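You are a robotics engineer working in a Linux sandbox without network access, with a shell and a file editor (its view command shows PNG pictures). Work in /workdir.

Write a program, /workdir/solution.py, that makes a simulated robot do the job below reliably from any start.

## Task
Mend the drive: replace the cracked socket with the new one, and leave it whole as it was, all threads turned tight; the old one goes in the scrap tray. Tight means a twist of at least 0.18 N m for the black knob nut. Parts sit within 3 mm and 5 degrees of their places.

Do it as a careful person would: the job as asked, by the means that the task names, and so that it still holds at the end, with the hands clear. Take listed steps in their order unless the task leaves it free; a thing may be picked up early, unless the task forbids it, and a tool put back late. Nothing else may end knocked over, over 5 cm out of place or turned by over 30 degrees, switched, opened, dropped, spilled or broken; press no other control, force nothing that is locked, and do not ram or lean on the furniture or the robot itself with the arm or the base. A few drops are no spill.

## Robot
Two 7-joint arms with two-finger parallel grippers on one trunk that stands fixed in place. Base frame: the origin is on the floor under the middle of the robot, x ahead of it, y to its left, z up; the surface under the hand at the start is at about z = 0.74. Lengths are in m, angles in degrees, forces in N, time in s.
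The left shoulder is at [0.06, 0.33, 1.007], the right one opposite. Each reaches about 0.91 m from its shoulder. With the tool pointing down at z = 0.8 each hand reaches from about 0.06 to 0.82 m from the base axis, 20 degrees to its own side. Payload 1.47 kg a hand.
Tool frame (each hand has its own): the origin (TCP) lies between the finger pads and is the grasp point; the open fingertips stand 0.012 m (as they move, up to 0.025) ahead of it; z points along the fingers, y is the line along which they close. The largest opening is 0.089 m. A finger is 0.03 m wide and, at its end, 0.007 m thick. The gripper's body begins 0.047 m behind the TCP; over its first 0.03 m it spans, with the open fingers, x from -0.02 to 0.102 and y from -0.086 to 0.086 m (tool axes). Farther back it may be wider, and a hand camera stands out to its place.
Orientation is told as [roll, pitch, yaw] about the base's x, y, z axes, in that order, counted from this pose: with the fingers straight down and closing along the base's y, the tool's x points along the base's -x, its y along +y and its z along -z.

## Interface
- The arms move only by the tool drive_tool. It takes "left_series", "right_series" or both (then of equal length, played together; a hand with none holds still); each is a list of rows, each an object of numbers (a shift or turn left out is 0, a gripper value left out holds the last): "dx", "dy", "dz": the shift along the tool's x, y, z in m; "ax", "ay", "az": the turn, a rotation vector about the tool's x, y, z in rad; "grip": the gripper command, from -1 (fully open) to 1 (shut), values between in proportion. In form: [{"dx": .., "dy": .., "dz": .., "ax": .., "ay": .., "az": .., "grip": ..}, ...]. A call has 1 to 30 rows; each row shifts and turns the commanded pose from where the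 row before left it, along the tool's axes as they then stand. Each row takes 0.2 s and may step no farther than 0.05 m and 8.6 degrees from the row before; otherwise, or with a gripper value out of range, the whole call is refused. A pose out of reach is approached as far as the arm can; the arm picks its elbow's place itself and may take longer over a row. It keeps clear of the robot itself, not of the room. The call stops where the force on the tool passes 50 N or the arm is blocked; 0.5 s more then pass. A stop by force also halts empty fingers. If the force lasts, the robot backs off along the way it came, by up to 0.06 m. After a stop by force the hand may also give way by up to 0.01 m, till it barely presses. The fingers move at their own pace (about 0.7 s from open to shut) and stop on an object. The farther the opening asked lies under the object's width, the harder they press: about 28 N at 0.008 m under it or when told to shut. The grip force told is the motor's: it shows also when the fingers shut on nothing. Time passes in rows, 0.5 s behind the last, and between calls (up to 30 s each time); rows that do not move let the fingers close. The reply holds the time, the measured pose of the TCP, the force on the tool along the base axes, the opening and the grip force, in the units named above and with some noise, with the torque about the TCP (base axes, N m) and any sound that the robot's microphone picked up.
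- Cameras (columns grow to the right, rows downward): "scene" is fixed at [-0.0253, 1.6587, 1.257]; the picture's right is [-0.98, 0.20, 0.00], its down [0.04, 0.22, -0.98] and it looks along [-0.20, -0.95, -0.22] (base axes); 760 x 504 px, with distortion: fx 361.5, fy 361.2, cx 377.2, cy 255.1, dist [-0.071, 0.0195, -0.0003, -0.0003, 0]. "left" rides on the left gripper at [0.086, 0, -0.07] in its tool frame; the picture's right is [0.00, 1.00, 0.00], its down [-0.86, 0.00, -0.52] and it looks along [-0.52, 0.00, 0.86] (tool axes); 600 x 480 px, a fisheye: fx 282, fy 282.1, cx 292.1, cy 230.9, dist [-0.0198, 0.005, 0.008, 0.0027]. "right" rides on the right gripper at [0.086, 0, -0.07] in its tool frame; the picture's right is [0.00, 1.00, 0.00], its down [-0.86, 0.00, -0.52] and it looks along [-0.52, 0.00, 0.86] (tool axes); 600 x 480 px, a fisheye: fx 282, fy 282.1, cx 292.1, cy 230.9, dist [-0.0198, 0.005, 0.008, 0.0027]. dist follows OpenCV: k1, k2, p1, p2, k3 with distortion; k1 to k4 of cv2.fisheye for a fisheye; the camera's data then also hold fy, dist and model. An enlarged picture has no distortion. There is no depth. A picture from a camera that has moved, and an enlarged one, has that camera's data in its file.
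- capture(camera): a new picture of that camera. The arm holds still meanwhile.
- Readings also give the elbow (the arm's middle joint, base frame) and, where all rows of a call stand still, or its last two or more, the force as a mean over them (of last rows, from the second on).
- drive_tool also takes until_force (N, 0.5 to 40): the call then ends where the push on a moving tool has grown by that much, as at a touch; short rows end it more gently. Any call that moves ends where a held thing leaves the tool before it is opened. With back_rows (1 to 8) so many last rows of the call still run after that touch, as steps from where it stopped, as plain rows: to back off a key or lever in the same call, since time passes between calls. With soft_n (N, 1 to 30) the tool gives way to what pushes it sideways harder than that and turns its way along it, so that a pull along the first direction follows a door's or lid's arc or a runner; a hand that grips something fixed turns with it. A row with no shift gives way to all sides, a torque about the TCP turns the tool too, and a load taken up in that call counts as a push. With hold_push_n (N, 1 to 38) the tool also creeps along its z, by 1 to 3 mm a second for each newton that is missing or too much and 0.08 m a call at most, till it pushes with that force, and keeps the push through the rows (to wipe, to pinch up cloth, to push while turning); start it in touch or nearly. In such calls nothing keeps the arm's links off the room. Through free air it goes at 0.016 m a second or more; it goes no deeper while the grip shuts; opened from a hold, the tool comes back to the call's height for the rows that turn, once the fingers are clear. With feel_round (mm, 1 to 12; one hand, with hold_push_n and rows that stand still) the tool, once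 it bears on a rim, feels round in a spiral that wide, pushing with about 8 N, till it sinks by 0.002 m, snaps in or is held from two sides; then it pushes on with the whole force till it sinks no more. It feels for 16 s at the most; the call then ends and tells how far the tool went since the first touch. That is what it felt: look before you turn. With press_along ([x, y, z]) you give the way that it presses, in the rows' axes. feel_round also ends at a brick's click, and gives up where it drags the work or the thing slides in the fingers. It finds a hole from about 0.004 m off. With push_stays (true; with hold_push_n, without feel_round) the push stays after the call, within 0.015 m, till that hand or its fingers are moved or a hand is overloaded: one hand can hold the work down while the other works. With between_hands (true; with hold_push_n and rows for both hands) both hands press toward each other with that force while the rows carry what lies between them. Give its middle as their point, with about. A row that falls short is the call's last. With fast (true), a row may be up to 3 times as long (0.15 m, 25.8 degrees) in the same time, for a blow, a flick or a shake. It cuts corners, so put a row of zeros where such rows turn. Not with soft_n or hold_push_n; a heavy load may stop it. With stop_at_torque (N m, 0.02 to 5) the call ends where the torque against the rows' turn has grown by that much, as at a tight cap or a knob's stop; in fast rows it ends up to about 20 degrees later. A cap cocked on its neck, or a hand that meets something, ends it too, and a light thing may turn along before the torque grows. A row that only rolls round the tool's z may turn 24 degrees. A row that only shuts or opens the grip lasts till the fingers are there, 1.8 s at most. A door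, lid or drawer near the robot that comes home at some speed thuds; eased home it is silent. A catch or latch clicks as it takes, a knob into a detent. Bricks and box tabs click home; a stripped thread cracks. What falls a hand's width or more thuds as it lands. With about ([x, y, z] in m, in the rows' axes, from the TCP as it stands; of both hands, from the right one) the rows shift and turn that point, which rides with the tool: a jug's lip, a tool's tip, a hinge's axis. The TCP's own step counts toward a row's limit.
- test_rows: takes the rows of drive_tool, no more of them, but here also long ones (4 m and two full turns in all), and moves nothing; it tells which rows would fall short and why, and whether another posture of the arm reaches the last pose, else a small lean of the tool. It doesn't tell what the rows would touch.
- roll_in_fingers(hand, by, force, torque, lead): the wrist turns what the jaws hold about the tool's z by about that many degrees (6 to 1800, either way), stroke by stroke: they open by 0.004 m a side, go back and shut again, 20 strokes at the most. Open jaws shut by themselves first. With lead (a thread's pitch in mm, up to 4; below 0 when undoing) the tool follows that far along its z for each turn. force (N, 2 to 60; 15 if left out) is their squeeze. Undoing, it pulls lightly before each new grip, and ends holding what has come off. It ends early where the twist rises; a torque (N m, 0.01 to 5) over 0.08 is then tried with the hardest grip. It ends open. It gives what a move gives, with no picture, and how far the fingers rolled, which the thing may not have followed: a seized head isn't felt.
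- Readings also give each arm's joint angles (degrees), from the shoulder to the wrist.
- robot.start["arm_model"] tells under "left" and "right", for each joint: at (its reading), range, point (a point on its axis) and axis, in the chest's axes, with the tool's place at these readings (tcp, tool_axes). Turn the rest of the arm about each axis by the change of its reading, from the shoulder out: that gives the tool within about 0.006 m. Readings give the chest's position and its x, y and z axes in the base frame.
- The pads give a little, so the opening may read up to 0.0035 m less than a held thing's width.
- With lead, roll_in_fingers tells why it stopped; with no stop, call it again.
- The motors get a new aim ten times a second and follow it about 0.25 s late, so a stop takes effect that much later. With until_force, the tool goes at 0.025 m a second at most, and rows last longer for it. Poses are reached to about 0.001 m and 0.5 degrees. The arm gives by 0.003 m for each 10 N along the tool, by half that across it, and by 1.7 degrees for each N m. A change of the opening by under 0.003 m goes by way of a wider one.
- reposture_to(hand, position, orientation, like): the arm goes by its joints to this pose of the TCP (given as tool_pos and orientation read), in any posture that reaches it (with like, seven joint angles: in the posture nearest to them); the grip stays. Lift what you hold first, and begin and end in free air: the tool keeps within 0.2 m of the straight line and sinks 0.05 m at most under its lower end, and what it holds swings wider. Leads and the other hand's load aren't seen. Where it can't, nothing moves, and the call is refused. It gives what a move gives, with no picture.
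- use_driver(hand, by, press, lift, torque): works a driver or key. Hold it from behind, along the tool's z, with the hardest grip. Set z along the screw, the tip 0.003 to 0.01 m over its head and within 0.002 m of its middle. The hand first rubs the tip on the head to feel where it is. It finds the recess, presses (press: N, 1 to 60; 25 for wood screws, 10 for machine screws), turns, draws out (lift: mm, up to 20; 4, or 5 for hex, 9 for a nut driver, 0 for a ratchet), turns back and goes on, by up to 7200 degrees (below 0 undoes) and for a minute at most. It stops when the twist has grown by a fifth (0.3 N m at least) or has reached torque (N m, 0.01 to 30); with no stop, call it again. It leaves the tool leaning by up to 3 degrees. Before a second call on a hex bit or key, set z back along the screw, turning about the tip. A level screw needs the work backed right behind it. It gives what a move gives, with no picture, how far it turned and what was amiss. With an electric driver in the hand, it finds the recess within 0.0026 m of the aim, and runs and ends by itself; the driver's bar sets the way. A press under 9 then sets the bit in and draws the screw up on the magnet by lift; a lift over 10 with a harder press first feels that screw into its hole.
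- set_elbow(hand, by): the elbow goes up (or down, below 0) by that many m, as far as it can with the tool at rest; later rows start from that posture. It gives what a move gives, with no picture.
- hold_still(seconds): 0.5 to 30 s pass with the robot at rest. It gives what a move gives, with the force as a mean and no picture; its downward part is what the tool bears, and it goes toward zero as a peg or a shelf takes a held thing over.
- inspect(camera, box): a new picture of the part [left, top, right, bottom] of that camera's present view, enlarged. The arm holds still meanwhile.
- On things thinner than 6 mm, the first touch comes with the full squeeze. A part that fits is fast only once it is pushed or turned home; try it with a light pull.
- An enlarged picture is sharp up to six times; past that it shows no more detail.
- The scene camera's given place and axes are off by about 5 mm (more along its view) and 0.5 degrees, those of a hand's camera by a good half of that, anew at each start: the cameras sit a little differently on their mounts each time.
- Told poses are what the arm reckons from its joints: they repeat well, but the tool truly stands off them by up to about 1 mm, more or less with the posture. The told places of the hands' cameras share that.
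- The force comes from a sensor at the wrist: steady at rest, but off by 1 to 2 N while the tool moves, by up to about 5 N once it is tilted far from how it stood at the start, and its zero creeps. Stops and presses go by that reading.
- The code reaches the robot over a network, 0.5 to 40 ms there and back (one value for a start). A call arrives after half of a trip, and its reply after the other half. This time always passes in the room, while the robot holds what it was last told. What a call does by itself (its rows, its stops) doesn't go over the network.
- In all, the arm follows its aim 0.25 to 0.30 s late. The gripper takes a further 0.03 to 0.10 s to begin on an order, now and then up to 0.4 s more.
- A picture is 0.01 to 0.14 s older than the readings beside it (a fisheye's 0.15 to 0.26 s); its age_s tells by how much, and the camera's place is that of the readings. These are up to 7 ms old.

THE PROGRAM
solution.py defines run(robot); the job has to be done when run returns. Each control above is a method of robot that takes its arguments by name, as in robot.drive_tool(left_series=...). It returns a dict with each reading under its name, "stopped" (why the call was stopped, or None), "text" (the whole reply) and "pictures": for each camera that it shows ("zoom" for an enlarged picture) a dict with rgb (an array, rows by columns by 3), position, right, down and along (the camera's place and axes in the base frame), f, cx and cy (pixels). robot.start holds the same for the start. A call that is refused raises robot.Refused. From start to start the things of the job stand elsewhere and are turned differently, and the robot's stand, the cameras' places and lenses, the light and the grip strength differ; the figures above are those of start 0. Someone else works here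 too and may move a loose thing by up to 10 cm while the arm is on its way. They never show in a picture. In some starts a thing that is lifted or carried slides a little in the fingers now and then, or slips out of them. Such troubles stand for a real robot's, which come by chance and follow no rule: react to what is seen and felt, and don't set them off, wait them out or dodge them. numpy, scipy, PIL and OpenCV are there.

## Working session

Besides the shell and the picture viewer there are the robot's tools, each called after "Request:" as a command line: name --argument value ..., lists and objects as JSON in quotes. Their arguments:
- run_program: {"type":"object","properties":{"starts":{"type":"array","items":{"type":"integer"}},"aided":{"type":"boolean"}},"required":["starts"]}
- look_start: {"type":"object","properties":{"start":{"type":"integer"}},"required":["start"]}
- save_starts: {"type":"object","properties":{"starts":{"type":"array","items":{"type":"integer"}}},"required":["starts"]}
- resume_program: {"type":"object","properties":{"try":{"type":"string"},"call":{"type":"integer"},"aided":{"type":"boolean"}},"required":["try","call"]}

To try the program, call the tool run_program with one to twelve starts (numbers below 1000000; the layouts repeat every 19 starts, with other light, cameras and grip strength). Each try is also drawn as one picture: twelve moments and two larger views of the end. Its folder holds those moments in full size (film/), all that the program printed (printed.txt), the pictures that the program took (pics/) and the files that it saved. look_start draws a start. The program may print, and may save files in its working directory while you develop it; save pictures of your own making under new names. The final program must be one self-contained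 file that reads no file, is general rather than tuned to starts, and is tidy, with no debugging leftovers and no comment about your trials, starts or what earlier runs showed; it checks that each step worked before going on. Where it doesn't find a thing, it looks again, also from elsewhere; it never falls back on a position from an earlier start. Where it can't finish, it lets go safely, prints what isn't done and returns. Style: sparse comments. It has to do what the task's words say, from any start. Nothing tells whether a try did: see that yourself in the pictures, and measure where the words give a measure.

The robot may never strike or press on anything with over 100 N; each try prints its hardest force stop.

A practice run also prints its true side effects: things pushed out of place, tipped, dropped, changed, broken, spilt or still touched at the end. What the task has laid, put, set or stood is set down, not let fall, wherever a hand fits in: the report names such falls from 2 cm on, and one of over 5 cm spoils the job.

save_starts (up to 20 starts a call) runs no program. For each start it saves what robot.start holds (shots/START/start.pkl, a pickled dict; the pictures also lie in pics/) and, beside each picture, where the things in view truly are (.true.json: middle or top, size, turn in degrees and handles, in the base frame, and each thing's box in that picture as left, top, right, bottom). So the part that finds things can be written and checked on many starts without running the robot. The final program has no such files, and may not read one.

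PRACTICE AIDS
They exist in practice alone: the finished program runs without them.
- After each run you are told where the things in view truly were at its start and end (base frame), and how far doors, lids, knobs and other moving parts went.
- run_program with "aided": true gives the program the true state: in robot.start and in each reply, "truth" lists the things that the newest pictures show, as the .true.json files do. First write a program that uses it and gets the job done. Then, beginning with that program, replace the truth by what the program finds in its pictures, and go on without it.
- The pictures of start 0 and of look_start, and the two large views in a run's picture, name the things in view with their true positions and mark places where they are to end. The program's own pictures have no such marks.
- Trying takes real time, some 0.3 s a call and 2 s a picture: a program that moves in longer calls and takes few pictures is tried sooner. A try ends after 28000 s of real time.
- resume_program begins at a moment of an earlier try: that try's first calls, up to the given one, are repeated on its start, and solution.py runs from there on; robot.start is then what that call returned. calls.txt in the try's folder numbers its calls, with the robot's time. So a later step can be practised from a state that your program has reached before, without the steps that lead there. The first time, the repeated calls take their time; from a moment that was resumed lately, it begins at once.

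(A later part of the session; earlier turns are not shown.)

```bash
cd /workdir && sed -n 420,480p src/i_job*; cat src/h_scene*; cat dev/hook.py; cat dev/x_drop.py; cat dev/build.sh
```

```text
        if arm.pose[2, 3] - home[2, 3] > 0.004:
            return False
        arm.feel(raised(arm.pose, -0.014), force=12, pace=0.001)
        return arm.pose[2, 3] - home[2, 3] < 0.0027

    def start_thread(self, arm, home, search):
        """Set the held nut on its stud and turn it until the thread holds it."""
        strokes = Strokes(arm, arm.pose @ arm.load.T, arm.hold.opening)
        arm.feel(raised(home, arm.load.guided - 0.004), force=3, pace=0.001)
        if search:
            arm.feel_round()
        for _ in range(3):
            strokes.play(strokes.rising(-0.001) + strokes.winding(-strokes.stroke, 12) + strokes.rising(0.002), stop_at_torque=0.1)
            if strokes.holds_on():
                return True
            strokes.play(strokes.winding(-strokes.swung(-1)) + strokes.rising(-0.005))
        return False

    def screw_down(self, nut):
        """Turn a nut that is on its thread until it is tight. Gives the arm that did it."""
        arm, hold = self.plan(nut, way=-1) or (None, None)
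        if arm is None:
            raise Trouble("no hand can turn it")
        self.reach_for(arm, nut, hold)
        strokes, high = Strokes(arm, nut.T, hold.opening), nut.T
        while strokes.turned > -9 * 360:
            free = strokes.wind(-1)
            strokes.regrip(-1)
            nut.T = raised(high, PITCH * strokes.turned / 360)
            if not free:
                if strokes.tighten():
                    arm.take(nut, hold)
                    self.release(arm)
                    return arm
                strokes.regrip(-1)
        raise Trouble("it does not turn tight")


def run(robot):
    job = Job(robot)
    steps = list(job.steps())
    for done, (name, step) in enumerate(steps):
        try:
            step()
        except (Trouble, robot.Refused) as trouble:
            print(f"Stopped: {trouble}. Not done: " + "; ".join(name for name, _ in steps[done:]) + ".")
            break
    else:
        print("The drive is mended.")
    for _ in range(4):
        try:
            job.recover()
            for arm in job.arms:
                arm.rest()
            return
        except (Trouble, robot.Refused) as trouble:
            print(f"Clearing the hands: {trouble}")
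# ---------------------------------------------------------------- what is where

ON_BENCH = spread((4, 4, 1), (0.3, 0.3, 5))
ON_DRIVE = spread(2, (1, 1, 3))
ANYHOW = spread(3, 5)
IN_HAND = spread((2, 0.7, 2), (0.7, 2, 1.5))


class Scene:
    """The things on the bench, and the looking that keeps track of them."""

    def __init__(self, robot):
        self.robot, readings = robot, dict(robot.start)
        self.arms = [Arm(robot, side, readings) for side in ("left", "right")]
        self.main = self.arms[0]
        self.parts = drive_parts()
        *self.covers, self.old, self.new = self.parts
        self.frame = frame_shape()
        self.drive = Body("drive", self.frame, flat(0.6, 0, BENCH), "dull")
        self.tray = Body("scrap tray", tray_shape(), flat(0.55, 0, BENCH), "red", (1, 2))
        self.set_fixed(self.new, False)
        self.new.T, self.new.lost, self.tray.lost = self.tray.T, True, True

    def set_fixed(self, part, fixed):
        """Count a part into the drive's shape, or let it be a body of its own."""
        part.fixed, part.T = fixed, self.drive.T @ part.seat
        self.drive.shape = joined([(self.frame, np.eye(4))] + [(p.shape, p.seat) for p in self.parts if p.fixed])

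    def bodies(self, but=None):
        return [body for body in [self.drive, self.tray] + [part for part in self.parts if not part.fixed]
                if body is not but and not body.lost]

    def seated(self, part):
        """Whether a part is on its seat or on the way into it."""
        off = inv(self.drive.T @ part.seat) @ part.T
        return np.hypot(*off[:2, 3]) < 0.005 and -0.004 < off[2, 3] < part.guided + 0.003 and tilt_of(off) < 8

    def over(self, body, part, margin=0.0):
        """Whether the part's middle is within the body's outline as seen from above."""
        middle, corners = apply(inv(body.T) @ part.T, part.shape.middle)[:2], body.shape.corners[:, :2]
        return (corners.min(0) - margin < middle).all() and (middle < corners.max(0) + margin).all()

    def on_bench(self, part):
        return part.corners()[:, 2].min() < BENCH + 0.004 and not any(self.over(body, part) for body in (self.drive, self.tray))

    def survey(self):
        views = [arm.wide for arm in self.arms]
        self.hunt(self.drive, 0.4, 0.3, views)
        self.main = min(self.arms, key=lambda arm: np.linalg.norm(arm.shoulder - self.drive.T[:3, 3]))
        views += self.call_up(self.main)
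        for body in (self.tray, self.new):
            self.hunt(body, 0.5, 0.25, views)
        self.bench = BenchMap(views, self.bodies())

    def make_way(self, arm):
        for other in self.arms:
            if other is not arm:
                other.rest()

    def call_up(self, arm):
        """Clear the way for an arm. The first time, find out how its camera sits, by views all round the drive."""
        self.make_way(arm)
        if arm.calibrated:
            return []
        views = []
        for roll, lean in ((-140, 0), (-50, -18), (40, 8), (135, -15)):
            R = arm.upright(self.drive.T[:3, 3], roll)[:3, :3] @ turn(Y, lean)
            aim = self.drive.T[:3, 3] + R @ (0.05, 0, -0.17)
            arm.travel(arm.within_reach(pose((*aim[:2], TRAVEL_HEIGHT + 0.02), R)))
            views.append(arm.look())
        for _ in range(2):
            self.drive.T = flat(*self.drive.T[:2, 3], BENCH, yaw_of(self.drive.T))
            fit(views, {self.drive: spread((8, 8, 0.1), (0.05, 0.05, 3))}, self.bodies(), (8, 5, 3, 2, 1), calibrate=True)
            if self.drive.match > 0.5:
                arm.calibrated = True
                return views
            arm.mount[:] = 0
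            self.hunt(self.drive, 0.15, 0.3, views[-1:])
        raise Trouble("the drive does not look as it should")

    def nearest_arm(self, point):
        return min(self.arms, key=lambda arm: np.linalg.norm(arm.shoulder - point) - 0.12 * arm.calibrated)

    def view_from(self, arm, point, height, roll, points=None):
        """A picture from beside and above a point."""
        tool = arm.upright((*point[:2], height), roll)
        arm.travel(arm.within_reach(shifted(tool, 0.02 * tool[:3, 0])), max(arm.width, 0.075))
        return arm.look(points)

    def views_round(self, point, height, roll, points=None):
        arm = self.nearest_arm(point)
        self.call_up(arm)
        rolls = sorted((roll - 115, roll, roll + 115), reverse=bool(arm.roll(arm.pose) > 0))
        return [self.view_from(arm, point, height, roll, points) for roll in rolls]

    def hunt(self, body, radius, least, views=()):
        """Find a body that stands upright on the bench, in the given views or else in new ones from all round."""
        centre, others = body.T[:3, 3], self.bodies(body)
        detours = [((0, 0), 100), ((0, -0.5), -100), ((0, 0.5), 100), ((0.4, -0.3), 0), ((-0.4, 0), -140)]
        while not (views and find(views, body, others, centre, radius, least)):
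            if not detours:
                raise Trouble(f"the {body.name} is nowhere to be seen")
            offset, roll = detours.pop(0)
            spot = centre + radius * np.r_[offset, 0]
            arm = self.nearest_arm(spot)
            self.make_way(arm)
            views = [self.view_from(arm, spot, TRAVEL_HEIGHT + 0.04, roll)]
        body.lost = False

    def locate(self, part):
        """Find a part that has slipped or been moved, however it lies. Tells whether it was found."""
        before, others = part.T, self.bodies(part)
        for offset, roll in (((0, 0), 0), ((0, 0), 30), ((0, 0.3), 0), ((0, -0.3), 0), ((0.2, 0), -30)):
            centre = np.r_[before[:2, 3] + offset, BENCH + 0.03]
            views = self.views_round(centre, TRAVEL_HEIGHT + 0.04, roll)
            for spot in Search(views, part, others, self.bench, centre, 0.22).spots()[:2]:
                around = self.bench.under(spot + level(circle(0, 0, 0.09), 0))
                height = max(self.bench.skyline(others)[around].max(), spot[2] + part.shape.radius + 0.04) + 0.03
                frame = spot + np.array(list(product((-1, 1), repeat=3))) * (part.shape.radius + 0.008)
                views = self.views_round(spot, min(height, TRAVEL_HEIGHT), roll, frame)
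                if Search(views, part, others, self.bench, spot, max(0.02, part.shape.radius / 2)).settle():
                    part.T = min((part.T @ twin for twin in part.twins()), key=lambda T: apart(before, T)[1] + 4 * tilt_of(T))
                    part.lost = False
                    return True
        part.T = before
        return False

    def measure(self, arm, doubts, points, reaches=(5, 3, 1.5, 1)):
        view = arm.look(points)
        fit([view], doubts, self.bodies(), reaches)
        return view

    def confirm(self, body, before, least, within):
        if body.match < least or apart(before, body.T)[0] > within:
            body.T, body.lost = before, True
            raise Trouble(f"the {body.name} is not where it was")

    def measure_part(self, arm, part, within=0.008):
        """Look closely at a part that is not in the hand, and at the drive too if it sits there."""
        before = part.T
        if self.seated(part):
            drive = self.drive.T
            view = arm.look(part.corners(1.4))
            if part.threaded:
                sweep([view], part, self.bodies(part), twists((0, 2, 1), (1, 2, 1), (5, 22, 3)), 0.5)
            fit([view], {self.drive: ON_BENCH, part: ON_DRIVE}, self.bodies(), (4, 2.5, 1.5, 1))
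            self.confirm(self.drive, drive, 0.45, 0.02)
        else:
            self.measure(arm, {part: ON_BENCH if tilt_of(part.T) < 3 else ANYHOW}, part.corners())
        self.confirm(part, before, 0.4, within)
        if self.seated(part):
            part.T = levelled(part.T)
        elif tilt_of(part.T) < 3 and self.on_bench(part):
            part.T = flat(*part.T[:2, 3], BENCH, yaw_of(part.T))

    def sits_right(self, arm, part):
        """Look whether a part that has just been fitted is in its place."""
        drive = self.drive.T
        seat = inv(drive) @ part.T if part.threaded else part.seat
        part.T = before = drive @ pose(part.seat[:3, 3], turn(UP, yaw_of(seat)))
        self.measure(arm, {self.drive: ON_BENCH, part: spread(2, 5)}, part.corners(1.4), (4, 2.5, 1.5, 1))
        self.confirm(self.drive, drive, 0.45, 0.02)
        self.confirm(part, before, 0.4, 0.008)
        off = inv(self.drive.T @ part.seat) @ part.T
        if part.threaded:
            return abs(off[2, 3]) < 0.0025
        return np.abs(off[:3, 3]).max() < 0.0022 and tilt_of(off) < 2.8 and abs(yaw_of(off)) < 3

    def measure_held(self, arm, beyond=(), doubts=None):
        """Find how the load sits in the fingers, in one picture with whatever else is to be measured."""
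        part, pinch, random = arm.load, UP * (tip_reach(arm.width) - GRIP_DEPTH), np.random.default_rng(0)
        before, others, points = part.T, self.bodies(part), np.vstack([apply(arm.pose, part.corners()), *beyond])
        view = self.measure(arm, {part: IN_HAND, **(doubts or {})}, points, (3, 2, 1.2, 1))
        results, part.T = [(part.match, part.T)], before
        slides = random.normal(0, spread((4.5, 0.4, 4.5), (0, 8, 0)), (12000, 6)) * random.random((12000, 1)) ** 0.5
        slides[::2, 3:] += random.normal(0, 0.35, (6000, 1)) * (before[:3, :3] @ part.axle)
        for part.T in sweep([view], part, others, slides, 1, pinch)[:16]:
            fit([view], {part: 2 * IN_HAND}, others, (2.5, 1.5, 1))
            slide = np.linalg.norm(apply(part.T @ inv(before), pinch) - pinch)
            results.append((part.match - 0.06 - 8 * slide, part.T))
        match, T = max(results, key=lambda result: result[0])
        part.T = T if match >= 0.4 else before
        return match >= 0.4


# ---- dev hooks
import pickle,traceback,sys
np.set_printoptions(precision=2,suppress=True,linewidth=220)
LOG=open('log.txt','w');T0=time.time();CALLS=[0];NV=[0]
def log(*a): sys.modules['builtins'].print(*a,file=LOG,flush=True)
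_print=print
def print(*a): _print(*a);log('PRINT',*a)
def pstr(T): return '%s y%.1f t%.1f'%(T[:3,3]*1000,yaw_of(T),tilt_of(T))
def hstr(T): return '%s r%s'%(T[:3,3]*1000,Rotation.from_matrix(T[:3,:3]@DOWN).as_euler('xyz',degrees=True).round(1))
TRUTH=[None]
def tstr(name):
    key={'drive':'frame'}.get(name,name).split()[0].replace('first','knob').replace('second','knob')
    T=TRUTH[0] or [];T=T if isinstance(T,list) else T.get('things',[])
    return ' '.join('{%s y%s t%s z%s}'%(t['centre'],t.get('yaw'),t.get('tilt'),t.get('foot_top_z')) for t in T if key in t['name'] and 'centre' in t)
KEYS=[];SEEN={};ACTIVE=['none']
def watch():
    T=TRUTH[0] or [];T=T if isinstance(T,list) else T.get('things',[])
    for t in T:
        if 'centre' in t and 'nut' not in t['name']:
            n=t['name'];v=np.r_[np.array(t['centre'])*1e3,t.get('yaw',0),t.get('tilt',0)]
            if n in SEEN and np.abs(v-SEEN[n])[:3].max()>4 and ACTIVE[0].split()[0] not in n: log('TRUE MOVED',n,SEEN[n],v)
            SEEN[n]=v
class Spy:
    def __init__(s,r): s.r=r;s.start=r.start;s.Refused=r.Refused
    def __getattr__(s,n):
        def f(**k):
            CALLS[0]+=1
            try: o=getattr(s.r,n)(**k)
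            except s.Refused as e: log('REFUSED',n,e,k);raise
            if 'truth' in o: TRUTH[0]=o['truth'];watch()
            if n in('capture','inspect'):
                if 'heard' in o['text']: log('   picture reply',[l for l in o['text'].split('\n') if 'heard' in l])
                return o
            if 'heard' in o['text'] and not KEYS: KEYS.append(1);log('KEYS',list(o),o.get('heard'))
            sd=k.get('hand') or ('left' if 'left_series' in k else 'right');g=lambda x:np.array(o.get(sd+'_'+x,[]))
            ex=[l for l in o['text'].split('\n') if l and not l.startswith(('left_','right_','chest','t:','stopped','left joints','right joints'))]
            log('   c%d %s %s t%.0f n%d %s p%s o%s F%s M%s w%.1f q%s %s %s'%(CALLS[0],n[:5],sd[0],o['t'],len(k.get(sd+'_series',[])),{a:b for a,b in k.items() if not a.endswith('series') and a not in('about','press_along') and n=='drive_tool'} or '',(g('tool_pos')*1e3).round(1),g('orientation'),g('mean force') if len(g('mean force')) else g('wrist_force'),g('moment'),g('grip_width')*1e3,g('joint angles').round().astype(int),(o['stopped'] or '').replace('the force on the tool changed by as much as was asked','TOUCH').replace('the torque grew by the amount asked','TWIST').split('; the commanded')[0],' '.join(ex)[:200]))
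            return o
        return f
def nm(b): return b.name
_fit=fit;QUIET=[0]
def fit(views,doubts,others=(),*a,**k):
    b4=[b.T for b in doubts];_fit(views,doubts,others,*a,**k)
    if QUIET[0]: return
    log('  fit',[getattr(v,'n',0) for v in views],*['%s m%.2f %s d%s |'%(nm(b),b.match,hstr(b.T) if b.held else pstr(b.T),twist_between(T,b.T)*[1e3,1e3,1e3,57.3,57.3,57.3]) for b,T in zip(doubts,b4)],'mount %s'%(views[0].mount*[1e3,1e3,1e3,57.3,57.3,57.3]) if k.get('calibrate') else '')
    if TRUTH[0]: log('     true',*[tstr(nm(b)) for b in doubts])
    v=views[-1];bodies=list(doubts)+[b for b in others if b not in doubts]
    im=(255*(v.rgb/255)**0.7).astype('u1')
    for b,c in zip(doubts,[(255,0,0),(255,255,0),(0,255,255)]):
        for u in v.project(apply(b.world(v.tool),v.outline(b,bodies)[0])): cv2.circle(im,(int(u[0]*16),int(u[1]*16)),12,c,-1,cv2.LINE_AA,4)
    cv2.imwrite('v%03d.jpg'%getattr(v,'n',0),im[::-1,::-1,::-1])
_mh=Scene.measure_held
def mh(self,arm,*a,**k):
    global fit
    f0=fit;n=[0];b4=arm.load.T
    def f(*a,**k):
        n[0]+=1
        return (f0 if n[0]==1 else _fit)(*a,**k)
    fit=f
    try: r=_mh(self,arm,*a,**k)
    finally: fit=f0
    log('  held',r,hstr(arm.load.T),'d%s'%(twist_between(b4,arm.load.T)*[1e3,1e3,1e3,57.3,57.3,57.3]));return r
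Scene.measure_held=mh
_find=find
def find(views,body,*a,**k):
    QUIET[0]+=1;t=time.time()
    try: r=_find(views,body,*a,**k)
    finally: QUIET[0]-=1
    log('  find',[getattr(v,'n',0) for v in views],nm(body),r,'m%.2f'%body.match,pstr(body.T),'%.1fs'%(time.time()-t));return r
_settle=Search.settle;_sinit=Search.__init__
def sinit(self,*a):
    t=time.process_time();_sinit(self,*a);log('  search',[v.n for v in self.views],*['s%.2f %s;'%(s,pstr(T)) for s,T in self.ranked[:2]],'%.0fs'%(time.process_time()-t))
def ssettle(self):
    QUIET[0]+=1;r=_settle(self);QUIET[0]-=1;log('  settle',r,'m%.2f'%self.body.match,pstr(self.body.T));return r
Search.settle=ssettle;Search.__init__=sinit
_look=Arm.look
def look(self,*a,**k):
    v=_look(self,*a,**k);NV[0]+=1;v.n=NV[0]
    p=dict(v.picture);p['rgb']=cv2.imencode('.jpg',np.asarray(p['rgb'])[...,::-1],[1,97])[1].tobytes()
    pickle.dump(dict(p=p,tool=v.tool,width=self.width,mount=self.mount.copy(),truth=TRUTH[0]),open('v%03d.pk'%v.n,'wb'));return v
Arm.look=look
def traced(n):
    f=getattr(Job,n)
    def g(self,*a,**k):
        if n=='pick': ACTIVE[0]=a[1].name
        if n=='locate':
            pickle.dump(dict(name=a[0].name,T=a[0].T,drive=self.drive.T,tray=self.tray.T,parts=[(p.name,p.T,p.fixed,p.lost,np.eye(4)) for p in self.parts]),open('loc%03d.pk'%(NV[0]+1),'wb'))
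            r=f(self,*a,**k);log('NOTE located',r,a[0].name,pstr(a[0].T),'m%.2f'%a[0].match,tstr(a[0].name),'loc%03d'%NV[0]);return r
        log('>',n,*[nm(x) if isinstance(x,Body) else x.side if isinstance(x,Arm) else 'lean %.0f w%.0f'%(lean_of(a[1].T@x.tool),x.width*1e3) if isinstance(x,Hold) else '' for x in a],'(real %.0f)'%(time.time()-T0))
        return f(self,*a,**k)
    setattr(Job,n,g)
for n in 'drag carry pick park scrap install recover hunt locate unscrew start_thread screw_down push_home'.split():
    if hasattr(Job,n): traced(n)
_run=run
def run(robot):
    try: _run(Spy(robot))
    except Exception: log(traceback.format_exc());_print(traceback.format_exc()[-1500:])
    log('END real %.0f'%(time.time()-T0))
_convey=Job.convey;DROPS={};RNG=[]
def convey(self,arm,target):
    if not RNG: RNG.append(np.random.default_rng(int(abs(self.arms[0].wide.rgb.sum()))%100000))
    rng=RNG[0];part=arm.load;n=DROPS.get(part.name,0)
    if n or max(lean_of(arm.pose), lean_of(target)) > TIPPED or rng.random()>PDROP.get(part.name.split()[0],.25): return _convey(self,arm,target)
    DROPS[part.name]=1
    def move(*w,pace):
        rows=rows_through(arm.pose,w,pace);k=int(rng.integers(len(rows)//3,len(rows)))
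        rows=rows[:k+2];rows[k].update(grip_row(arm.hold.width+.009));arm.load=None
        arm.drive(rows+[STILL]*2);arm.grip(0);arm.load=part;arm.leave(lost=True)
        log('NOTE forced drop',part.name,'row',k,'from z%.0f'%(1e3*(part.corners()[:,2].min()-BENCH)),'D',(1e3*apply(inv(self.drive.T),part.T[:3,3])).round())
        raise Trouble('it slipped out of the fingers')
    arm.move=move
    try: _convey(self,arm,target)
    finally: del arm.move
Job.convey=convey
PDROP={'motor':.1}
cd /workdir; cat src/[a-z]_*.py > /tmp/clean.py; if [ "$1" = clean ]; then cp /tmp/clean.py solution.py; else cat /tmp/clean.py dev/hook.py $1 > solution.py; fi; python3 -c "import ast;ast.parse(open('solution.py').read())"; wc -l solution.py
```

```bash
cd /workdir && cat src/a_head* src/b_solid* src/c_parts*; cat dev/x_snap.py
```

```text
"""Mend the carriage drive: strip it, swap the cracked socket, and build it up again.

Poses are 4x4 matrices in metres. Shapes are given in millimetres, each part in its own frame.
"""
import time
from collections import namedtuple
from contextlib import suppress
from copy import copy
from functools import cached_property, lru_cache, partial
from itertools import islice, product

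import cv2
import numpy as np
from scipy.spatial import ConvexHull
from scipy.spatial.transform import Rotation

MM = 0.001
X, Y, UP = np.eye(3)
DOWN = np.diag([-1.0, 1.0, -1.0])
BENCH = 0.74


class Trouble(Exception):
    """A step that did not work out."""


def unit(vectors):
    return vectors / (np.linalg.norm(vectors, axis=-1, keepdims=True) + 1e-12)


def ramp(values, zero, one):
    return np.clip((values - zero) / (one - zero), 0, 1)


def turn(axis, degrees):
    return Rotation.from_rotvec(axis * np.radians(degrees)).as_matrix()


def angle_between(a, b):
    return np.degrees(np.arccos(np.clip(a @ b, -1, 1)))


def angle_round(axis, a, b):
    return np.degrees(np.arctan2(np.linalg.det([axis, a, b]), a @ b))


def laying(down):
    """A rotation that makes this direction point straight down."""
    axis = np.cross(UP, down)
    return turn(unit(axis) if axis @ axis > 1e-12 else X, angle_between(down, -UP))


def pose(position=(0, 0, 0), rotation=np.eye(3)):
    T = np.eye(4)
    T[:3, :3], T[:3, 3] = rotation, position
    return T


def flat(x, y, z, yaw=0.0):
    return pose((x, y, z), turn(UP, yaw))


def inv(T):
    return pose(-T[:3, :3].T @ T[:3, 3], T[:3, :3].T)


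def apply(T, points):
    return np.asarray(points) @ T[:3, :3].T + T[:3, 3]


def shifted(T, shift):
    return pose(T[:3, 3] + shift, T[:3, :3])


def raised(T, height):
    return shifted(T, UP * height)


def backed(T, distance):
    return shifted(T, -distance * T[:3, 2])


def nudged(T, twist):
    """T shifted and turned about its own origin, along the axes of its parent frame."""
    return pose(T[:3, 3] + twist[:3], Rotation.from_rotvec(twist[3:]).as_matrix() @ T[:3, :3])


def twist_between(A, B):
    return np.r_[B[:3, 3] - A[:3, 3], Rotation.from_matrix(B[:3, :3] @ A[:3, :3].T).as_rotvec()]


def apart(A, B):
    """Distance in metres and angle in degrees between two poses."""
    twist = twist_between(A, B)
    return np.linalg.norm(twist[:3]), np.degrees(np.linalg.norm(twist[3:]))


def yaw_of(T):
    return np.degrees(np.arctan2(T[1, 0] - T[0, 1], T[0, 0] + T[1, 1]))


def tilt_of(T):
    return angle_between(T[:3, 2], UP)


def levelled(T):
    return flat(*T[:3, 3], yaw_of(T))


def spread(shift_mm, turn_degrees):
    return np.r_[np.broadcast_to(shift_mm, 3) * MM, np.radians(np.broadcast_to(turn_degrees, 3))]


# ---------------------------------------------------------------- shapes

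class Solid:
    """A convex piece spanned by two rings of corners."""

    def __init__(self, low, high, smooth=False, drawn=True):
        low, high = np.asarray(low, float) * MM, np.asarray(high, float) * MM
        self.low, self.high, self.smooth, self.drawn = low, high, smooth, drawn
        self.corners = np.vstack([low, high])
        self.centre = self.corners.mean(0)
        self.radius = np.linalg.norm(self.corners - self.centre, axis=1).max()
        sides = np.cross(np.roll(high, -1, 0) - low, high - np.roll(low, -1, 0))
        caps = [np.cross(ring - ring.mean(0), np.roll(ring, -1, 0) - ring.mean(0)).sum(0) for ring in (low, high)]
        normals = unit(np.vstack([sides, caps]))
        anchors = np.vstack([low, low[:1], high[:1]])
        self.normals = normals * np.sign(((anchors - self.centre) * normals).sum(1))[:, None]
        self.offsets = (anchors * self.normals).sum(1)

    def moved(self, T):
        return Solid(apply(T, self.low) / MM, apply(T, self.high) / MM, self.smooth, self.drawn)

    def edges(self):
        """Each edge as (start, end, normal on one side, normal on the other, whether it is a crease)."""
        n = len(self.low)
        for i in range(n):
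            j = (i + 1) % n
            yield self.low[i], self.low[j], self.normals[i], self.normals[n], True
            yield self.high[i], self.high[j], self.normals[i], self.normals[n + 1], True
            yield self.low[j], self.high[j], self.normals[i], self.normals[j], not self.smooth

    def skin(self):
        """Points along the edges, under a centimetre apart."""
        return np.vstack([np.linspace(a, b, 1 + int(np.linalg.norm(b - a) / 0.008), endpoint=False)
                          for a, b, *_ in self.edges()] + [self.corners])

    def distance(self, points):
        return (points @ self.normals.T - self.offsets).max(-1)

    def entry(self, eye, points):
        """Where the rays from the eye enter this solid: 1 is at the points themselves, inf is a miss."""
        rays, towards = points - eye, self.centre - eye
        near = np.flatnonzero((rays @ towards) ** 2 > (rays ** 2).sum(1) * (towards @ towards - self.radius ** 2))
        rate = rays[near] @ self.normals.T
        reach = (self.offsets - 0.15 * MM - self.normals @ eye) / np.where(np.abs(rate) < 1e-12, 1e-12, rate)
        enter, leave = np.where(rate <= -1e-12, reach, 0).max(1), np.where(rate > -1e-12, reach, np.inf).min(1)
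        result = np.full(len(points), np.inf)
        result[near] = np.where(enter < leave, enter, np.inf)
        return result


def level(outline, z):
    return np.c_[outline, np.full(len(outline), float(z))]


def rectangle(x0, x1, y0, y1):
    return np.array([(x0, y0), (x1, y0), (x1, y1), (x0, y1)], float)


def circle(x, y, radius, sides=32, phase=0.0):
    angles = np.radians(phase) + np.arange(sides) * 2 * np.pi / sides
    return np.c_[x + radius * np.cos(angles), y + radius * np.sin(angles)]


def prism(outline, z0, z1, **kind):
    return Solid(level(outline, z0), level(outline, z1), **kind)


def box(x0, x1, y0, y1, z0, z1, **kind):
    return prism(rectangle(x0, x1, y0, y1), z0, z1, **kind)


def rod(x, y, radius, z0, z1):
    return prism(circle(x, y, radius, 32 if radius > 6 else 16), z0, z1, smooth=True)


class Shape:
    """Solids, plus outlines marked on their top faces, with sample points along all that shows as an edge."""

    def __init__(self, solids, marks=(), spacing=2.0):
        self.solids, self.marks, self.spacing = solids, marks, spacing
        self.corners = np.vstack([solid.corners for solid in solids])
        self.middle = (self.corners.min(0) + self.corners.max(0)) / 2
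        self.radius = np.linalg.norm(self.corners - self.middle, axis=1).max()
        edges = [edge for solid in solids if solid.drawn for edge in solid.edges()]
        edges += [(a * MM, b * MM, UP, UP, True) for ring in marks for a, b in zip(ring, np.roll(ring, -1, 0))]
        if not edges:
            return
        starts, ends, first, second, crease = map(np.array, zip(*edges))
        counts = np.maximum(1, np.round(np.linalg.norm(ends - starts, axis=1) / (spacing * MM))).astype(int)
        which = np.repeat(np.arange(len(edges)), counts)
        along = np.concatenate([(np.arange(count) + 0.5) / count for count in counts])
        points = starts[which] + (ends - starts)[which] * along[:, None]
        first, second = first[which], second[which]
        keep = (first == second).all(1) | ((self.distance(points + 0.3 * MM * (first - 0.3 * second)) > 0)
                                           & (self.distance(points + 0.3 * MM * (second - 0.3 * first)) > 0))
        self.points, self.first, self.second = points[keep], first[keep], second[keep]
        self.tangents, self.crease = unit(ends - starts)[which][keep], crease[which][keep]

    @cached_property
    def skin(self):
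        points = np.vstack([solid.skin() for solid in self.solids])
        return points[np.unique(np.round(points / 0.003), axis=0, return_index=True)[1]]

    @cached_property
    def filling(self):
        """Points scattered through the inside."""
        points = np.random.default_rng(0).uniform(self.corners.min(0), self.corners.max(0), (2000, 3))
        return points[np.any([solid.distance(points) < 0 for solid in self.solids if solid.drawn], axis=0)][:50]

    @cached_property
    def footings(self):
        """The directions that can point down while the shape lies still on a level surface, steadiest first."""
        centre = np.average([solid.centre for solid in self.solids], 0, [ConvexHull(solid.corners).volume for solid in self.solids])
        normals, offsets = np.split(ConvexHull(self.corners).equations, [3], 1)
        heights = -offsets[:, 0] - normals @ centre
        stable = ((centre + normals * heights[:, None]) @ normals.T + offsets.T).max(1) < 0.1 * MM
        return normals[stable][np.argsort(heights[stable])]

    def distance(self, points):
        return np.min([solid.distance(points) for solid in self.solids], axis=0)

    def facing(self, eye):
        """Indices of the samples that show as edges from the eye, if nothing is in the way."""
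        first = ((eye - self.points) * self.first).sum(1) > 0
        second = ((eye - self.points) * self.second).sum(1) > 0
        return np.flatnonzero(np.where(self.crease, first | second, first != second))

    def resting(self, rotation):
        """The pose in which the shape, so turned, stands on z = 0."""
        return pose(-UP * (self.corners @ rotation.T)[:, 2].min(), rotation)


def joined(placed):
    """One shape made of several (shape, pose) pairs."""
    solids = [solid.moved(T) for shape, T in placed for solid in shape.solids]
    marks = [apply(T, ring * MM) / MM for shape, T in placed for ring in shape.marks]
    return Shape(solids, marks, 2.5)


def gap(first, first_pose, second, second_pose):
    """Roughly how far apart two shapes are; below zero they overlap."""
    relative = inv(first_pose) @ second_pose
    apart_by = np.linalg.norm(apply(relative, second.middle) - first.middle) - first.radius - second.radius
    if apart_by > 0.02:
        return apart_by
    return min(first.distance(apply(relative, second.skin)).min(),
               second.distance(apply(inv(relative), first.skin)).min())


def frame_shape():
    solids = [box(-126.9, 126.9, -68, 54, 0, 12), box(-6.9, 77.9, -35.7, 35.7, 72.4, 75.8),
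              box(43.1, 61.9, -58.1, -38.1, 12, 117), box(44, 62.5, -58.5, -37.5, 117.1, 122, drawn=False),
              box(29.5, 66.5, -14.5, 14.5, 75.8, 81, drawn=False), box(-94, -21, -62, -42.5, 11, 12.1, drawn=False)]
    marks = [level(rectangle(-92.5, -22.3, -60.2, -44.1), 12), level(circle(-42.2, 0, 29), 20)]
    for side in (1, -1):
        solids += [box(-5, 77.8, side * 32.1, side * 35.7, 12, 72.4),
                   rod(48, side * 25, 6.5, 75.8, 96), rod(48, side * 25, 3, 96, 112.7),
                   prism(circle(side * 105, 0, 9, 6, 90), 12, 117.9), rod(side * 105, 0, 2.95, 117.9, 129.9)]
        marks += [level(circle(x, side * 46.1, 4.4, 12), 12.8) for x in (12.9, 93)]
    return Shape(solids, marks, 2.5)


def socket_shape():
    solids = [box(3.6, 33.4, -10.8, 10.8, 0, 19.5), rod(-25.5, 0, 8, 0, 23.55), box(-20, 3.6, -4.8, 4.8, 0, 11)]
    return Shape(solids, [level(circle(-25.5, 0, 5.7, 24), 23.55)], 1.5)


def keeper_shape():
    return Shape([box(-10.95, 10.95, -33.95, 33.95, 0, 20)], [level(circle(0, y, 3.65, 16), 20) for y in (25, -25)], 1.5)


def motor_shape():
    solids = [rod(0, 0, 24, 0, 79), rod(0, 0, 26.1, 79, 105.05), box(20, 55.6, -9.8, 9.8, 88.5, 104.8),
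              box(36.05, 54, -56.9, -9.8, 103, 104.75), box(36.1, 38, -56.85, -39.1, 104.75, 116.75),
              rod(0, 0, 7.25, 112, 113), rod(0, 0, 5.6, 113, 126.25), rod(0, 0, 7.25, 126.25, 127.25),
              rod(46, 0, 3.5, 73, 88.5), box(-30, -23, -6, 6, 30, 42, drawn=False)]
    return Shape(solids, [level(circle(x, y, 4.15, 12), 106.5) for x, y in ((18, 4), (-15, -9), (-18, 7))])


def spring_shape():
    coil = circle(0, 6.8, 5.75, 12)
    solids = [box(side * 23.55, side * 30.45, -6.8, 6.8, 0, 13.65) for side in (1, -1)]
    solids.append(Solid(np.c_[np.full(12, -23.55), coil], np.c_[np.full(12, 23.55), coil], drawn=False))
    return Shape(solids, spacing=1.0)


def guard_shape():
    solids = [box(-67.9, 67.9, -18.3, 18.3, 0, 28.6)]
    solids += [box(side * 67.9, side * 118, -13.85, 13.85, 1, 5.8) for side in (1, -1)]
    return Shape(solids, [level(circle(x, 0, 3.65, 16), 5.8) for x in (105, -105)], 2.5)


def nut_shape():
    lobe = np.array([(11.5, -3.5), (14.95, -1.5), (14.95, 1.5), (11.5, 3.5)])
    solids = [prism(np.vstack([lobe, -lobe]) @ turn(UP, angle)[:2, :2], 7, 20) for angle in (0, 45, 90, 135)]
    solids += [prism(circle(0, 0, 12, 16), 7, 20, drawn=False), rod(0, 0, 7, 0, 7)]
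    return Shape(solids, [level(circle(0, 0, 3.35, 16), 20)], 1.2)


def tray_shape():
    low, high = rectangle(-66, 66, -51, 51), rectangle(-70, 70, -55, 55)
    solids = [prism(low, 0, 4)]
    for side in ([0, 1], [1, 2], [2, 3], [3, 0]):
        rings = [np.vstack([ring[side], (ring - 2.5 * np.sign(ring))[side[::-1]]]) for ring in (low, high)]
        solids.append(Solid(level(rings[0], 0), level(rings[1], 25)))
    return Shape(solids, spacing=4)


def steps(self):
    yield 'survey',self.survey
    if 0:
        nut=self.covers[0]
        yield 'off',partial(self.carry,nut,None,None)
        for k,off in enumerate([(.003,0),(0,.003),(-.002,-.002),(0,0)]):
            yield 'try',partial(self.carry,nut,self.seat_places,partial(nut_try,self,off))
        return
    sp=self.covers[3]
    yield 'off',partial(self.carry,sp,None,None)
    for g in 'IZZI':
        def relabel(g=g):
            R={'I':np.eye(3),'Z':turn(UP,180),'X':turn(X,90)}[g];m=sp.shape.middle;sp.T=sp.T@pose(m-R@m,R);log('NOTE relabel',g)
        yield 'relabel',relabel
        yield 'on',partial(self.carry,sp,self.seat_places,self.install)
        yield 'off',partial(self.carry,sp,None,None)
Job.steps=steps
def nut_try(self,off,arm,part,place):
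    seat=inv(levelled(self.drive.T))@place
    aim=lambda h: raised(levelled(self.drive.T)@seat,h)@inv(part.T)
    self.convey(arm,aim(0));self.lower(arm,aim(part.guided+.004))
    self.measure_held(arm,[apply(self.drive.T@seat@inv(part.T),part.corners(1.3))],{self.drive:ON_BENCH})
    log('NOTE aim',aim(0)[:3,3]*1e3,off)
    arm.move(shifted(aim(part.guided+.003),(*off,0)),pace=.005)
    r=self.start_thread(arm,shifted(aim(0),(*off,0)),True);log('NOTE started',r)
    if r: self.release(arm);self.measure_part(arm,part)
    else: arm.feel(raised(arm.pose,.02),force=15);self.park(arm,None)
PROF=[0]
_ph=Job.push_home
def ph(self,arm,home,search):
    PROF[0]+=1
    if PROF[0]<=3:
        arm.move(raised(home,.007),pace=.002);s=arm.pose
        for k in range(1,40):
            arm.drive([row(np.r_[-arm.pose[2,:3]*.0005,0,0,0])]+[STILL]*2)
            if abs(arm.read('wrist_force')[2])>26: break
        log('NOTE true',tstr('spring'))
        return True
    r=_ph(self,arm,home,search)
    arm.feel(raised(arm.pose,-.02),force=22,pace=.001)
    return arm.pose[2,3]-home[2,3]<.0027
Job.push_home=ph
```

```bash
cd /workdir && cat src/d_view* | sed -n 1,240p; cat dev/ed.py; ls; ls runs 2>/dev/null | tail -20
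```

```text
# ---------------------------------------------------------------- pictures

def tip_reach(width):
    """How far the fingertips stand ahead of the TCP at an opening."""
    return np.sqrt(0.055 ** 2 - ((width - 0.017) / 2) ** 2) - 0.0298


@lru_cache(None)
def hand_shape(opening_mm, whole=False):
    half, tip = opening_mm / 2, tip_reach(opening_mm * MM) / MM
    solids = [box(-20, 20, -50, 50, -77, -47, drawn=False), box(-38, 38, -52, 52, -260, -66, drawn=False)]
    if whole:
        solids += [box(20, 108, -28, 28, -130, -52, drawn=False), box(-58, -20, -19, 19, -120, -79, drawn=False),
                   box(-9, 9, -57 - 0.7 * half, 57 + 0.7 * half, -85, -55, drawn=False)]
    for side in (1, -1):
        def ring(inner, outer, z, x=15.5):
            return level(rectangle(-x, x, side * inner, side * outer), z)
        solids += [Solid(ring(half, half + 7.5, tip), ring(half, half + 7.5, tip - 16), drawn=False),
                   Solid(ring(half, half + 12, tip - 15), ring(half, half + 12, tip - 33), drawn=False),
                   Solid(ring(half, half + 22, tip - 30, 19), ring(half, half + 26, tip - 45, 19), drawn=False),
                   Solid(ring(half, half + 26, tip - 45, 19), ring(12, 52 + half * 0.75, -62, 20), drawn=False)]
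    return Shape(solids)


def sample(image, pixels):
    pixels = np.asarray(pixels, np.float32)
    count = pixels.size // 2
    padded = np.zeros((count // 1024 * 1024 + 1024, 2), np.float32)
    padded[:count] = pixels.reshape(-1, 2)
    values = cv2.remap(image, padded.reshape(-1, 1024, 2), None, cv2.INTER_LINEAR, borderMode=cv2.BORDER_REPLICATE)
    return values.reshape(-1, *image.shape[2:])[:count].reshape(*pixels.shape[:-1], *image.shape[2:])


def grain_of(tone):
    """Where edges run and which way, as a vector at twice their angle."""
    dx, dy = (cv2.Sobel(tone, cv2.CV_32F, 1 - k, k) / 8 for k in (0, 1))
    xx, yy, xy = (dx * dx).sum(2), (dy * dy).sum(2), (dx * dy).sum(2)
    return np.dstack([yy - xx, -2 * xy]) / (xx + yy + 60)[..., None]


def agreement(grain, x, y):
    """How well edges that run along (x, y) fit the grain."""
    return grain[..., 0] * (x * x - y * y) + grain[..., 1] * 2 * x * y


def across(along):
    return np.stack([-along[..., 1], along[..., 0]], -1)


class View:
    """One picture from a hand camera, with the tool's pose and opening at that moment."""

    def __init__(self, picture, tool, width, mount):
        self.picture, self.tool, self.mount = picture, tool, mount
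        self.hand = hand_shape(round(width / MM))
        axes = np.array([picture["right"], picture["down"], picture["along"]]).T
        self.told = inv(tool) @ pose(picture["position"], Rotation.from_matrix(axes).as_matrix())
        self.rgb = np.asarray(picture["rgb"], np.float32)
        self.tone = cv2.GaussianBlur(np.sqrt(self.rgb + 6) * 16, (0, 0), 0.8)

    @property
    def camera(self):
        return self.tool @ nudged(self.told, self.mount)

    def pixels(self, seen):
        """Pixels of points given in the camera's own axes."""
        p = self.picture
        if p.get("model") == "fisheye":
            off = np.hypot(seen[..., 0], seen[..., 1]) + 1e-12
            angle = np.arctan2(off, seen[..., 2])
            bent = angle * np.polyval([*p["dist"][::-1], 1], np.minimum(angle, 1.4) ** 2)
            plane = seen[..., :2] * (bent / off)[..., None]
        else:
            plane = seen[..., :2] / np.maximum(seen[..., 2:], 1e-4)
        return plane * [p["f"], p.get("fy", p["f"])] + [p["cx"], p["cy"]]

    def project(self, points):
        return self.pixels(apply(inv(self.camera), points))

    def scale(self, points):
        """Pixels to the millimetre at these points."""
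        return self.picture["f"] * MM / np.linalg.norm(points - self.camera[:3, 3], axis=-1).mean()

    def covers(self, pixels, margin=3):
        p, (height, width) = self.picture, self.rgb.shape[:2]
        inside = ((pixels >= margin) & (pixels < np.array([width, height]) - margin - 1)).all(-1)
        if p.get("model") == "fisheye":
            inside &= np.linalg.norm(pixels - [p["cx"], p["cy"]], axis=-1) < 1.04 * p["f"]
        return inside

    def shows(self, points, bodies=()):
        """Which of the points are in the picture, with neither the hand nor one of the bodies in the way."""
        index, eye = np.flatnonzero(self.covers(self.project(points))), self.camera[:3, 3]
        for shape, T in [(self.hand, self.tool)] + [(body.shape, body.world(self.tool)) for body in bodies]:
            local, local_eye = apply(inv(T), points[index]), apply(inv(T), eye)
            index = index[np.all([solid.entry(local_eye, local) >= 1 for solid in shape.solids], axis=0)]
        return np.isin(np.arange(len(points)), index)

    def outline(self, body, bodies):
        """The body's visible edge samples, in its own frame: points and tangents."""
        T, shape = body.world(self.tool), body.shape
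        index = shape.facing(apply(inv(T), self.camera[:3, 3]))
        index = index[self.shows(apply(T, shape.points[index]), bodies)]
        return shape.points[index], shape.tangents[index]

    def colour(self, body, bodies):
        """What share of the body, as far as it shows, has the right colour."""
        points = apply(body.world(self.tool), body.shape.filling)
        pixels = self.project(points[self.shows(points, [other for other in bodies if other is not body])])
        return np.max([sample(self.tints[tint], pixels) for tint in body.tints], 0).mean() if len(pixels) > 5 else 1.0

    def strokes(self, points, tangents):
        """Pixels of edge samples, their directions there, and their weights: foreshortened edges count less."""
        pixels = self.project(points)
        along = self.project(points + tangents * 0.1 * MM) - pixels
        return pixels, unit(along), np.minimum(1, np.linalg.norm(along, axis=-1) * 10 / self.scale(points))

    def edges_near(self, pixels, along, reach):
        """For each pixel, the offsets across its direction of the strongest edges there (inf for none)."""
        steps = np.arange(-reach - 2, reach + 2.01, 0.5)
        line = pixels[:, None] + across(along)[:, None] * steps[:, None]
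        strips = [sample(self.tone, line + along[:, None] * shift) for shift in (-2, 0, 2)]
        slope = sum(strip[:, 2:] - strip[:, :-2] for strip in strips) / 3
        strength = np.linalg.norm(slope, axis=2)
        sideways = np.linalg.norm(strips[2] - strips[0], axis=2)[:, 1:-1] / 4
        before, here, after = strength[:, :-2], strength[:, 1:-1], strength[:, 2:]
        peak = (here > before) & (here >= after) & (here > 3.0) & (sideways[:, 1:-1] < 0.4 * here)
        peak &= here > 0.3 * cv2.dilate(here, np.ones((1, 13)))
        offsets = steps[2:-2] + 0.25 * (before - after) / np.minimum(before - 2 * here + after, -1e-6)
        best = np.argsort(np.where(peak, -here, 0), axis=1)[:, :4]
        return np.where(np.take_along_axis(peak, best, 1), np.take_along_axis(offsets, best, 1), np.inf)

    @cached_property
    def grain(self):
        return grain_of(self.tone)

    @cached_property
    def tints(self):
        """How much each pixel looks like each kind of thing, judged against the green bench."""
        red, green, blue = np.log(cv2.GaussianBlur(self.rgb, (0, 0), 1.0) + 4).transpose(2, 0, 1)
        hues = np.dstack([green - (red + blue) / 2, red - blue, (red + green + blue) / 3])
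        plain = hues[(np.abs(hues[..., 1]) < 0.4) & (hues[..., 2] > 3.8)]
        bench = np.median(plain[plain[:, 0] > np.percentile(plain[:, 0], 93) - 0.07], 0)
        greener, warmer, brighter = (hues - bench).transpose(2, 0, 1).astype(np.float32)
        off = np.hypot(np.maximum(-greener / 0.09, greener / 0.2), warmer / 0.3)
        other = np.maximum(ramp(off, 0.75, 1.15), ramp(brighter, -1.0, -1.4))
        reddish = ramp(greener, -0.22, -0.32) * ramp(warmer, 0.2, 0.4)
        orange = ramp(warmer, 0.6, 0.9) * ramp(greener, -0.4, -0.3)
        black = ramp(brighter, -0.8, -1.4) * ramp(np.abs(warmer), 0.4, 0.25)
        return {"other": other, "red": reddish, "orange": orange, "black": black,
                "dull": other * (1 - np.maximum(reddish, orange)),
                "grey": np.maximum(black, other * ramp(warmer, -0.22, -0.12) * ramp(warmer, 0.3, 0.15)),
                "blue": ramp(warmer, -0.45, -0.65),
                "brown": ramp(warmer, 0.1, 0.3) * ramp(warmer, 1.3, 1.1) * (1 - reddish),
                "cream": np.maximum(other * ramp(warmer, -0.03, 0.05), ramp(warmer, 0.1, 0.2)) * ramp(warmer, 1.0, 0.7)}


class Body:
    """A shape at a pose T, in the base frame or, while it is held, in the tool frame."""

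    def __init__(self, name, shape, T, tints, folds=(1, 1)):
        self.name, self.shape, self.T, self.tints, self.folds = name, shape, T, tints.split(), folds
        self.held, self.lost, self.match = False, False, 0.0

    def world(self, tool):
        return tool @ self.T if self.held else self.T

    def corners(self, grown=1.0):
        return apply(self.T, self.shape.middle + grown * (self.shape.corners - self.shape.middle))

    def twins(self):
        """The turns after which the body is the same; its folds tell how many there are round its x and its z."""
        rolls, yaws = (range(0, 360, 360 // fold) for fold in self.folds)
        return [pose(self.shape.middle - R @ self.shape.middle, R)
                for R in (turn(UP, yaw) @ turn(X, roll) for roll, yaw in product(rolls, yaws))]

    def rests(self):
        """The different ways in which the body can lie, as rotations; upright comes first."""
        downs = [-UP]
        for down in self.shape.footings:
            if all(angle_between(twin[:3, :3] @ down, other) > 24 for twin in self.twins() for other in downs):
                downs.append(down)
        return [laying(down) for down in downs]


def fit(views, doubts, others=(), reaches=(4.0, 2.0, 1.0), calibrate=False):
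    """Move bodies, and if asked the camera's mount, until their edges lie on those in the pictures.

    doubts tells for each body how far it may be off. Each reach is the search distance of one round,
    in millimetres. Afterwards a body's match tells what share of its visible edges was found,
    less something for a wrong colour.
    """
    free, mount = list(doubts), views[0].mount
    bodies = free + [body for body in others if body not in doubts]
    stiffness = np.concatenate([*doubts.values(), spread(4, 0.5) * (1 if calibrate else 1e-4)]) ** -2.0
    priors, first_mount = [body.T for body in free], mount.copy()
    for reach in reaches:
        groups = []
        for view, (k, body) in product(views, enumerate(free)):
            points, tangents = view.outline(body, bodies)
            if len(points) >= 5:
                T = body.world(view.tool)
                pixels, along, weights = view.strokes(apply(T, points), tangents @ T[:3, :3].T)
                scale, normals = view.scale(apply(T, points)), across(along)
                span = max(2.0, reach * scale)
                found = view.edges_near(pixels, along, np.ceil(span)) + (pixels * normals).sum(1)[:, None]
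                groups.append((view, k, points, normals, weights, found, span, scale))
        for width in (1.6, 1.1, 0.8, 0.65, 0.55, 0.55):
            errors = np.concatenate([*map(twist_between, priors, [body.T for body in free]), mount - first_mount])
            H, g = np.diag(stiffness), -errors * stiffness
            tally = np.zeros((len(free), 2))
            for view, k, points, normals, weights, found, span, scale in groups:
                body, camera, axes = free[k], view.camera, view.tool[:3, :3]
                T = body.world(view.tool)
                world = apply(T, points)
                seen = apply(inv(camera), world)
                pixels = view.pixels(seen)
                misses = np.clip(found - (pixels * normals).sum(1)[:, None], -1e3, 1e3)
                miss = misses[np.arange(len(misses)), np.abs(misses).argmin(1)]
                tally[k] += weights @ (np.abs(miss) < max(1.0, 0.45 * scale)), weights.sum()
                trust = weights * np.maximum(0, 1 - (miss / max(1.5, width * span)) ** 2) ** 2 / max(3, 2 * scale) ** 2
                slope = np.stack([((view.pixels(seen + step) - pixels) * normals).sum(1) / 1e-6
                                  for step in np.eye(3) * 1e-6], 1) @ camera[:3, :3].T
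                J = np.zeros((len(miss), len(stiffness)))
                J[:, 6 * k:6 * k + 6] = np.hstack([part @ axes if body.held else part
                                                   for part in (slope, np.cross(world - T[:3, 3], slope))])
                J[:, -6:] = -np.hstack([slope @ axes, np.cross(world - camera[:3, 3], slope) @ axes])
                H += J.T @ (J * trust[:, None])
                g += J.T @ (miss * trust)
            step = np.linalg.solve(H, g)
            for k, body in enumerate(free):
                body.T = nudged(body.T, step[6 * k:6 * k + 6])
                body.match = tally[k, 0] / max(tally[k, 1], 25)
            if calibrate:
                mount += step[-6:]
    for body in free:
        body.match -= 0.6 * max(0, 0.6 - np.mean([view.colour(body, bodies) for view in views]))


def sub(f,a,b,n=1):
    f='/workdir/'+(f if '/' in f else 'src/'+f+'.py');s=open(f).read(); assert a in s,(f,a); open(f,'w').write(s.replace(a,b,n))
dev
old
pics
runs
shots
solution.py
src
start0
021_start8
022_start120
022_start121
022_start122
022_start123
022_start124
022_start126
023_start2
024_start121
024_start122
024_start123
024_start124
024_start125
024_start127
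025_start0
025_start9
026_start127
026_start9
027_start127
027_start9
```

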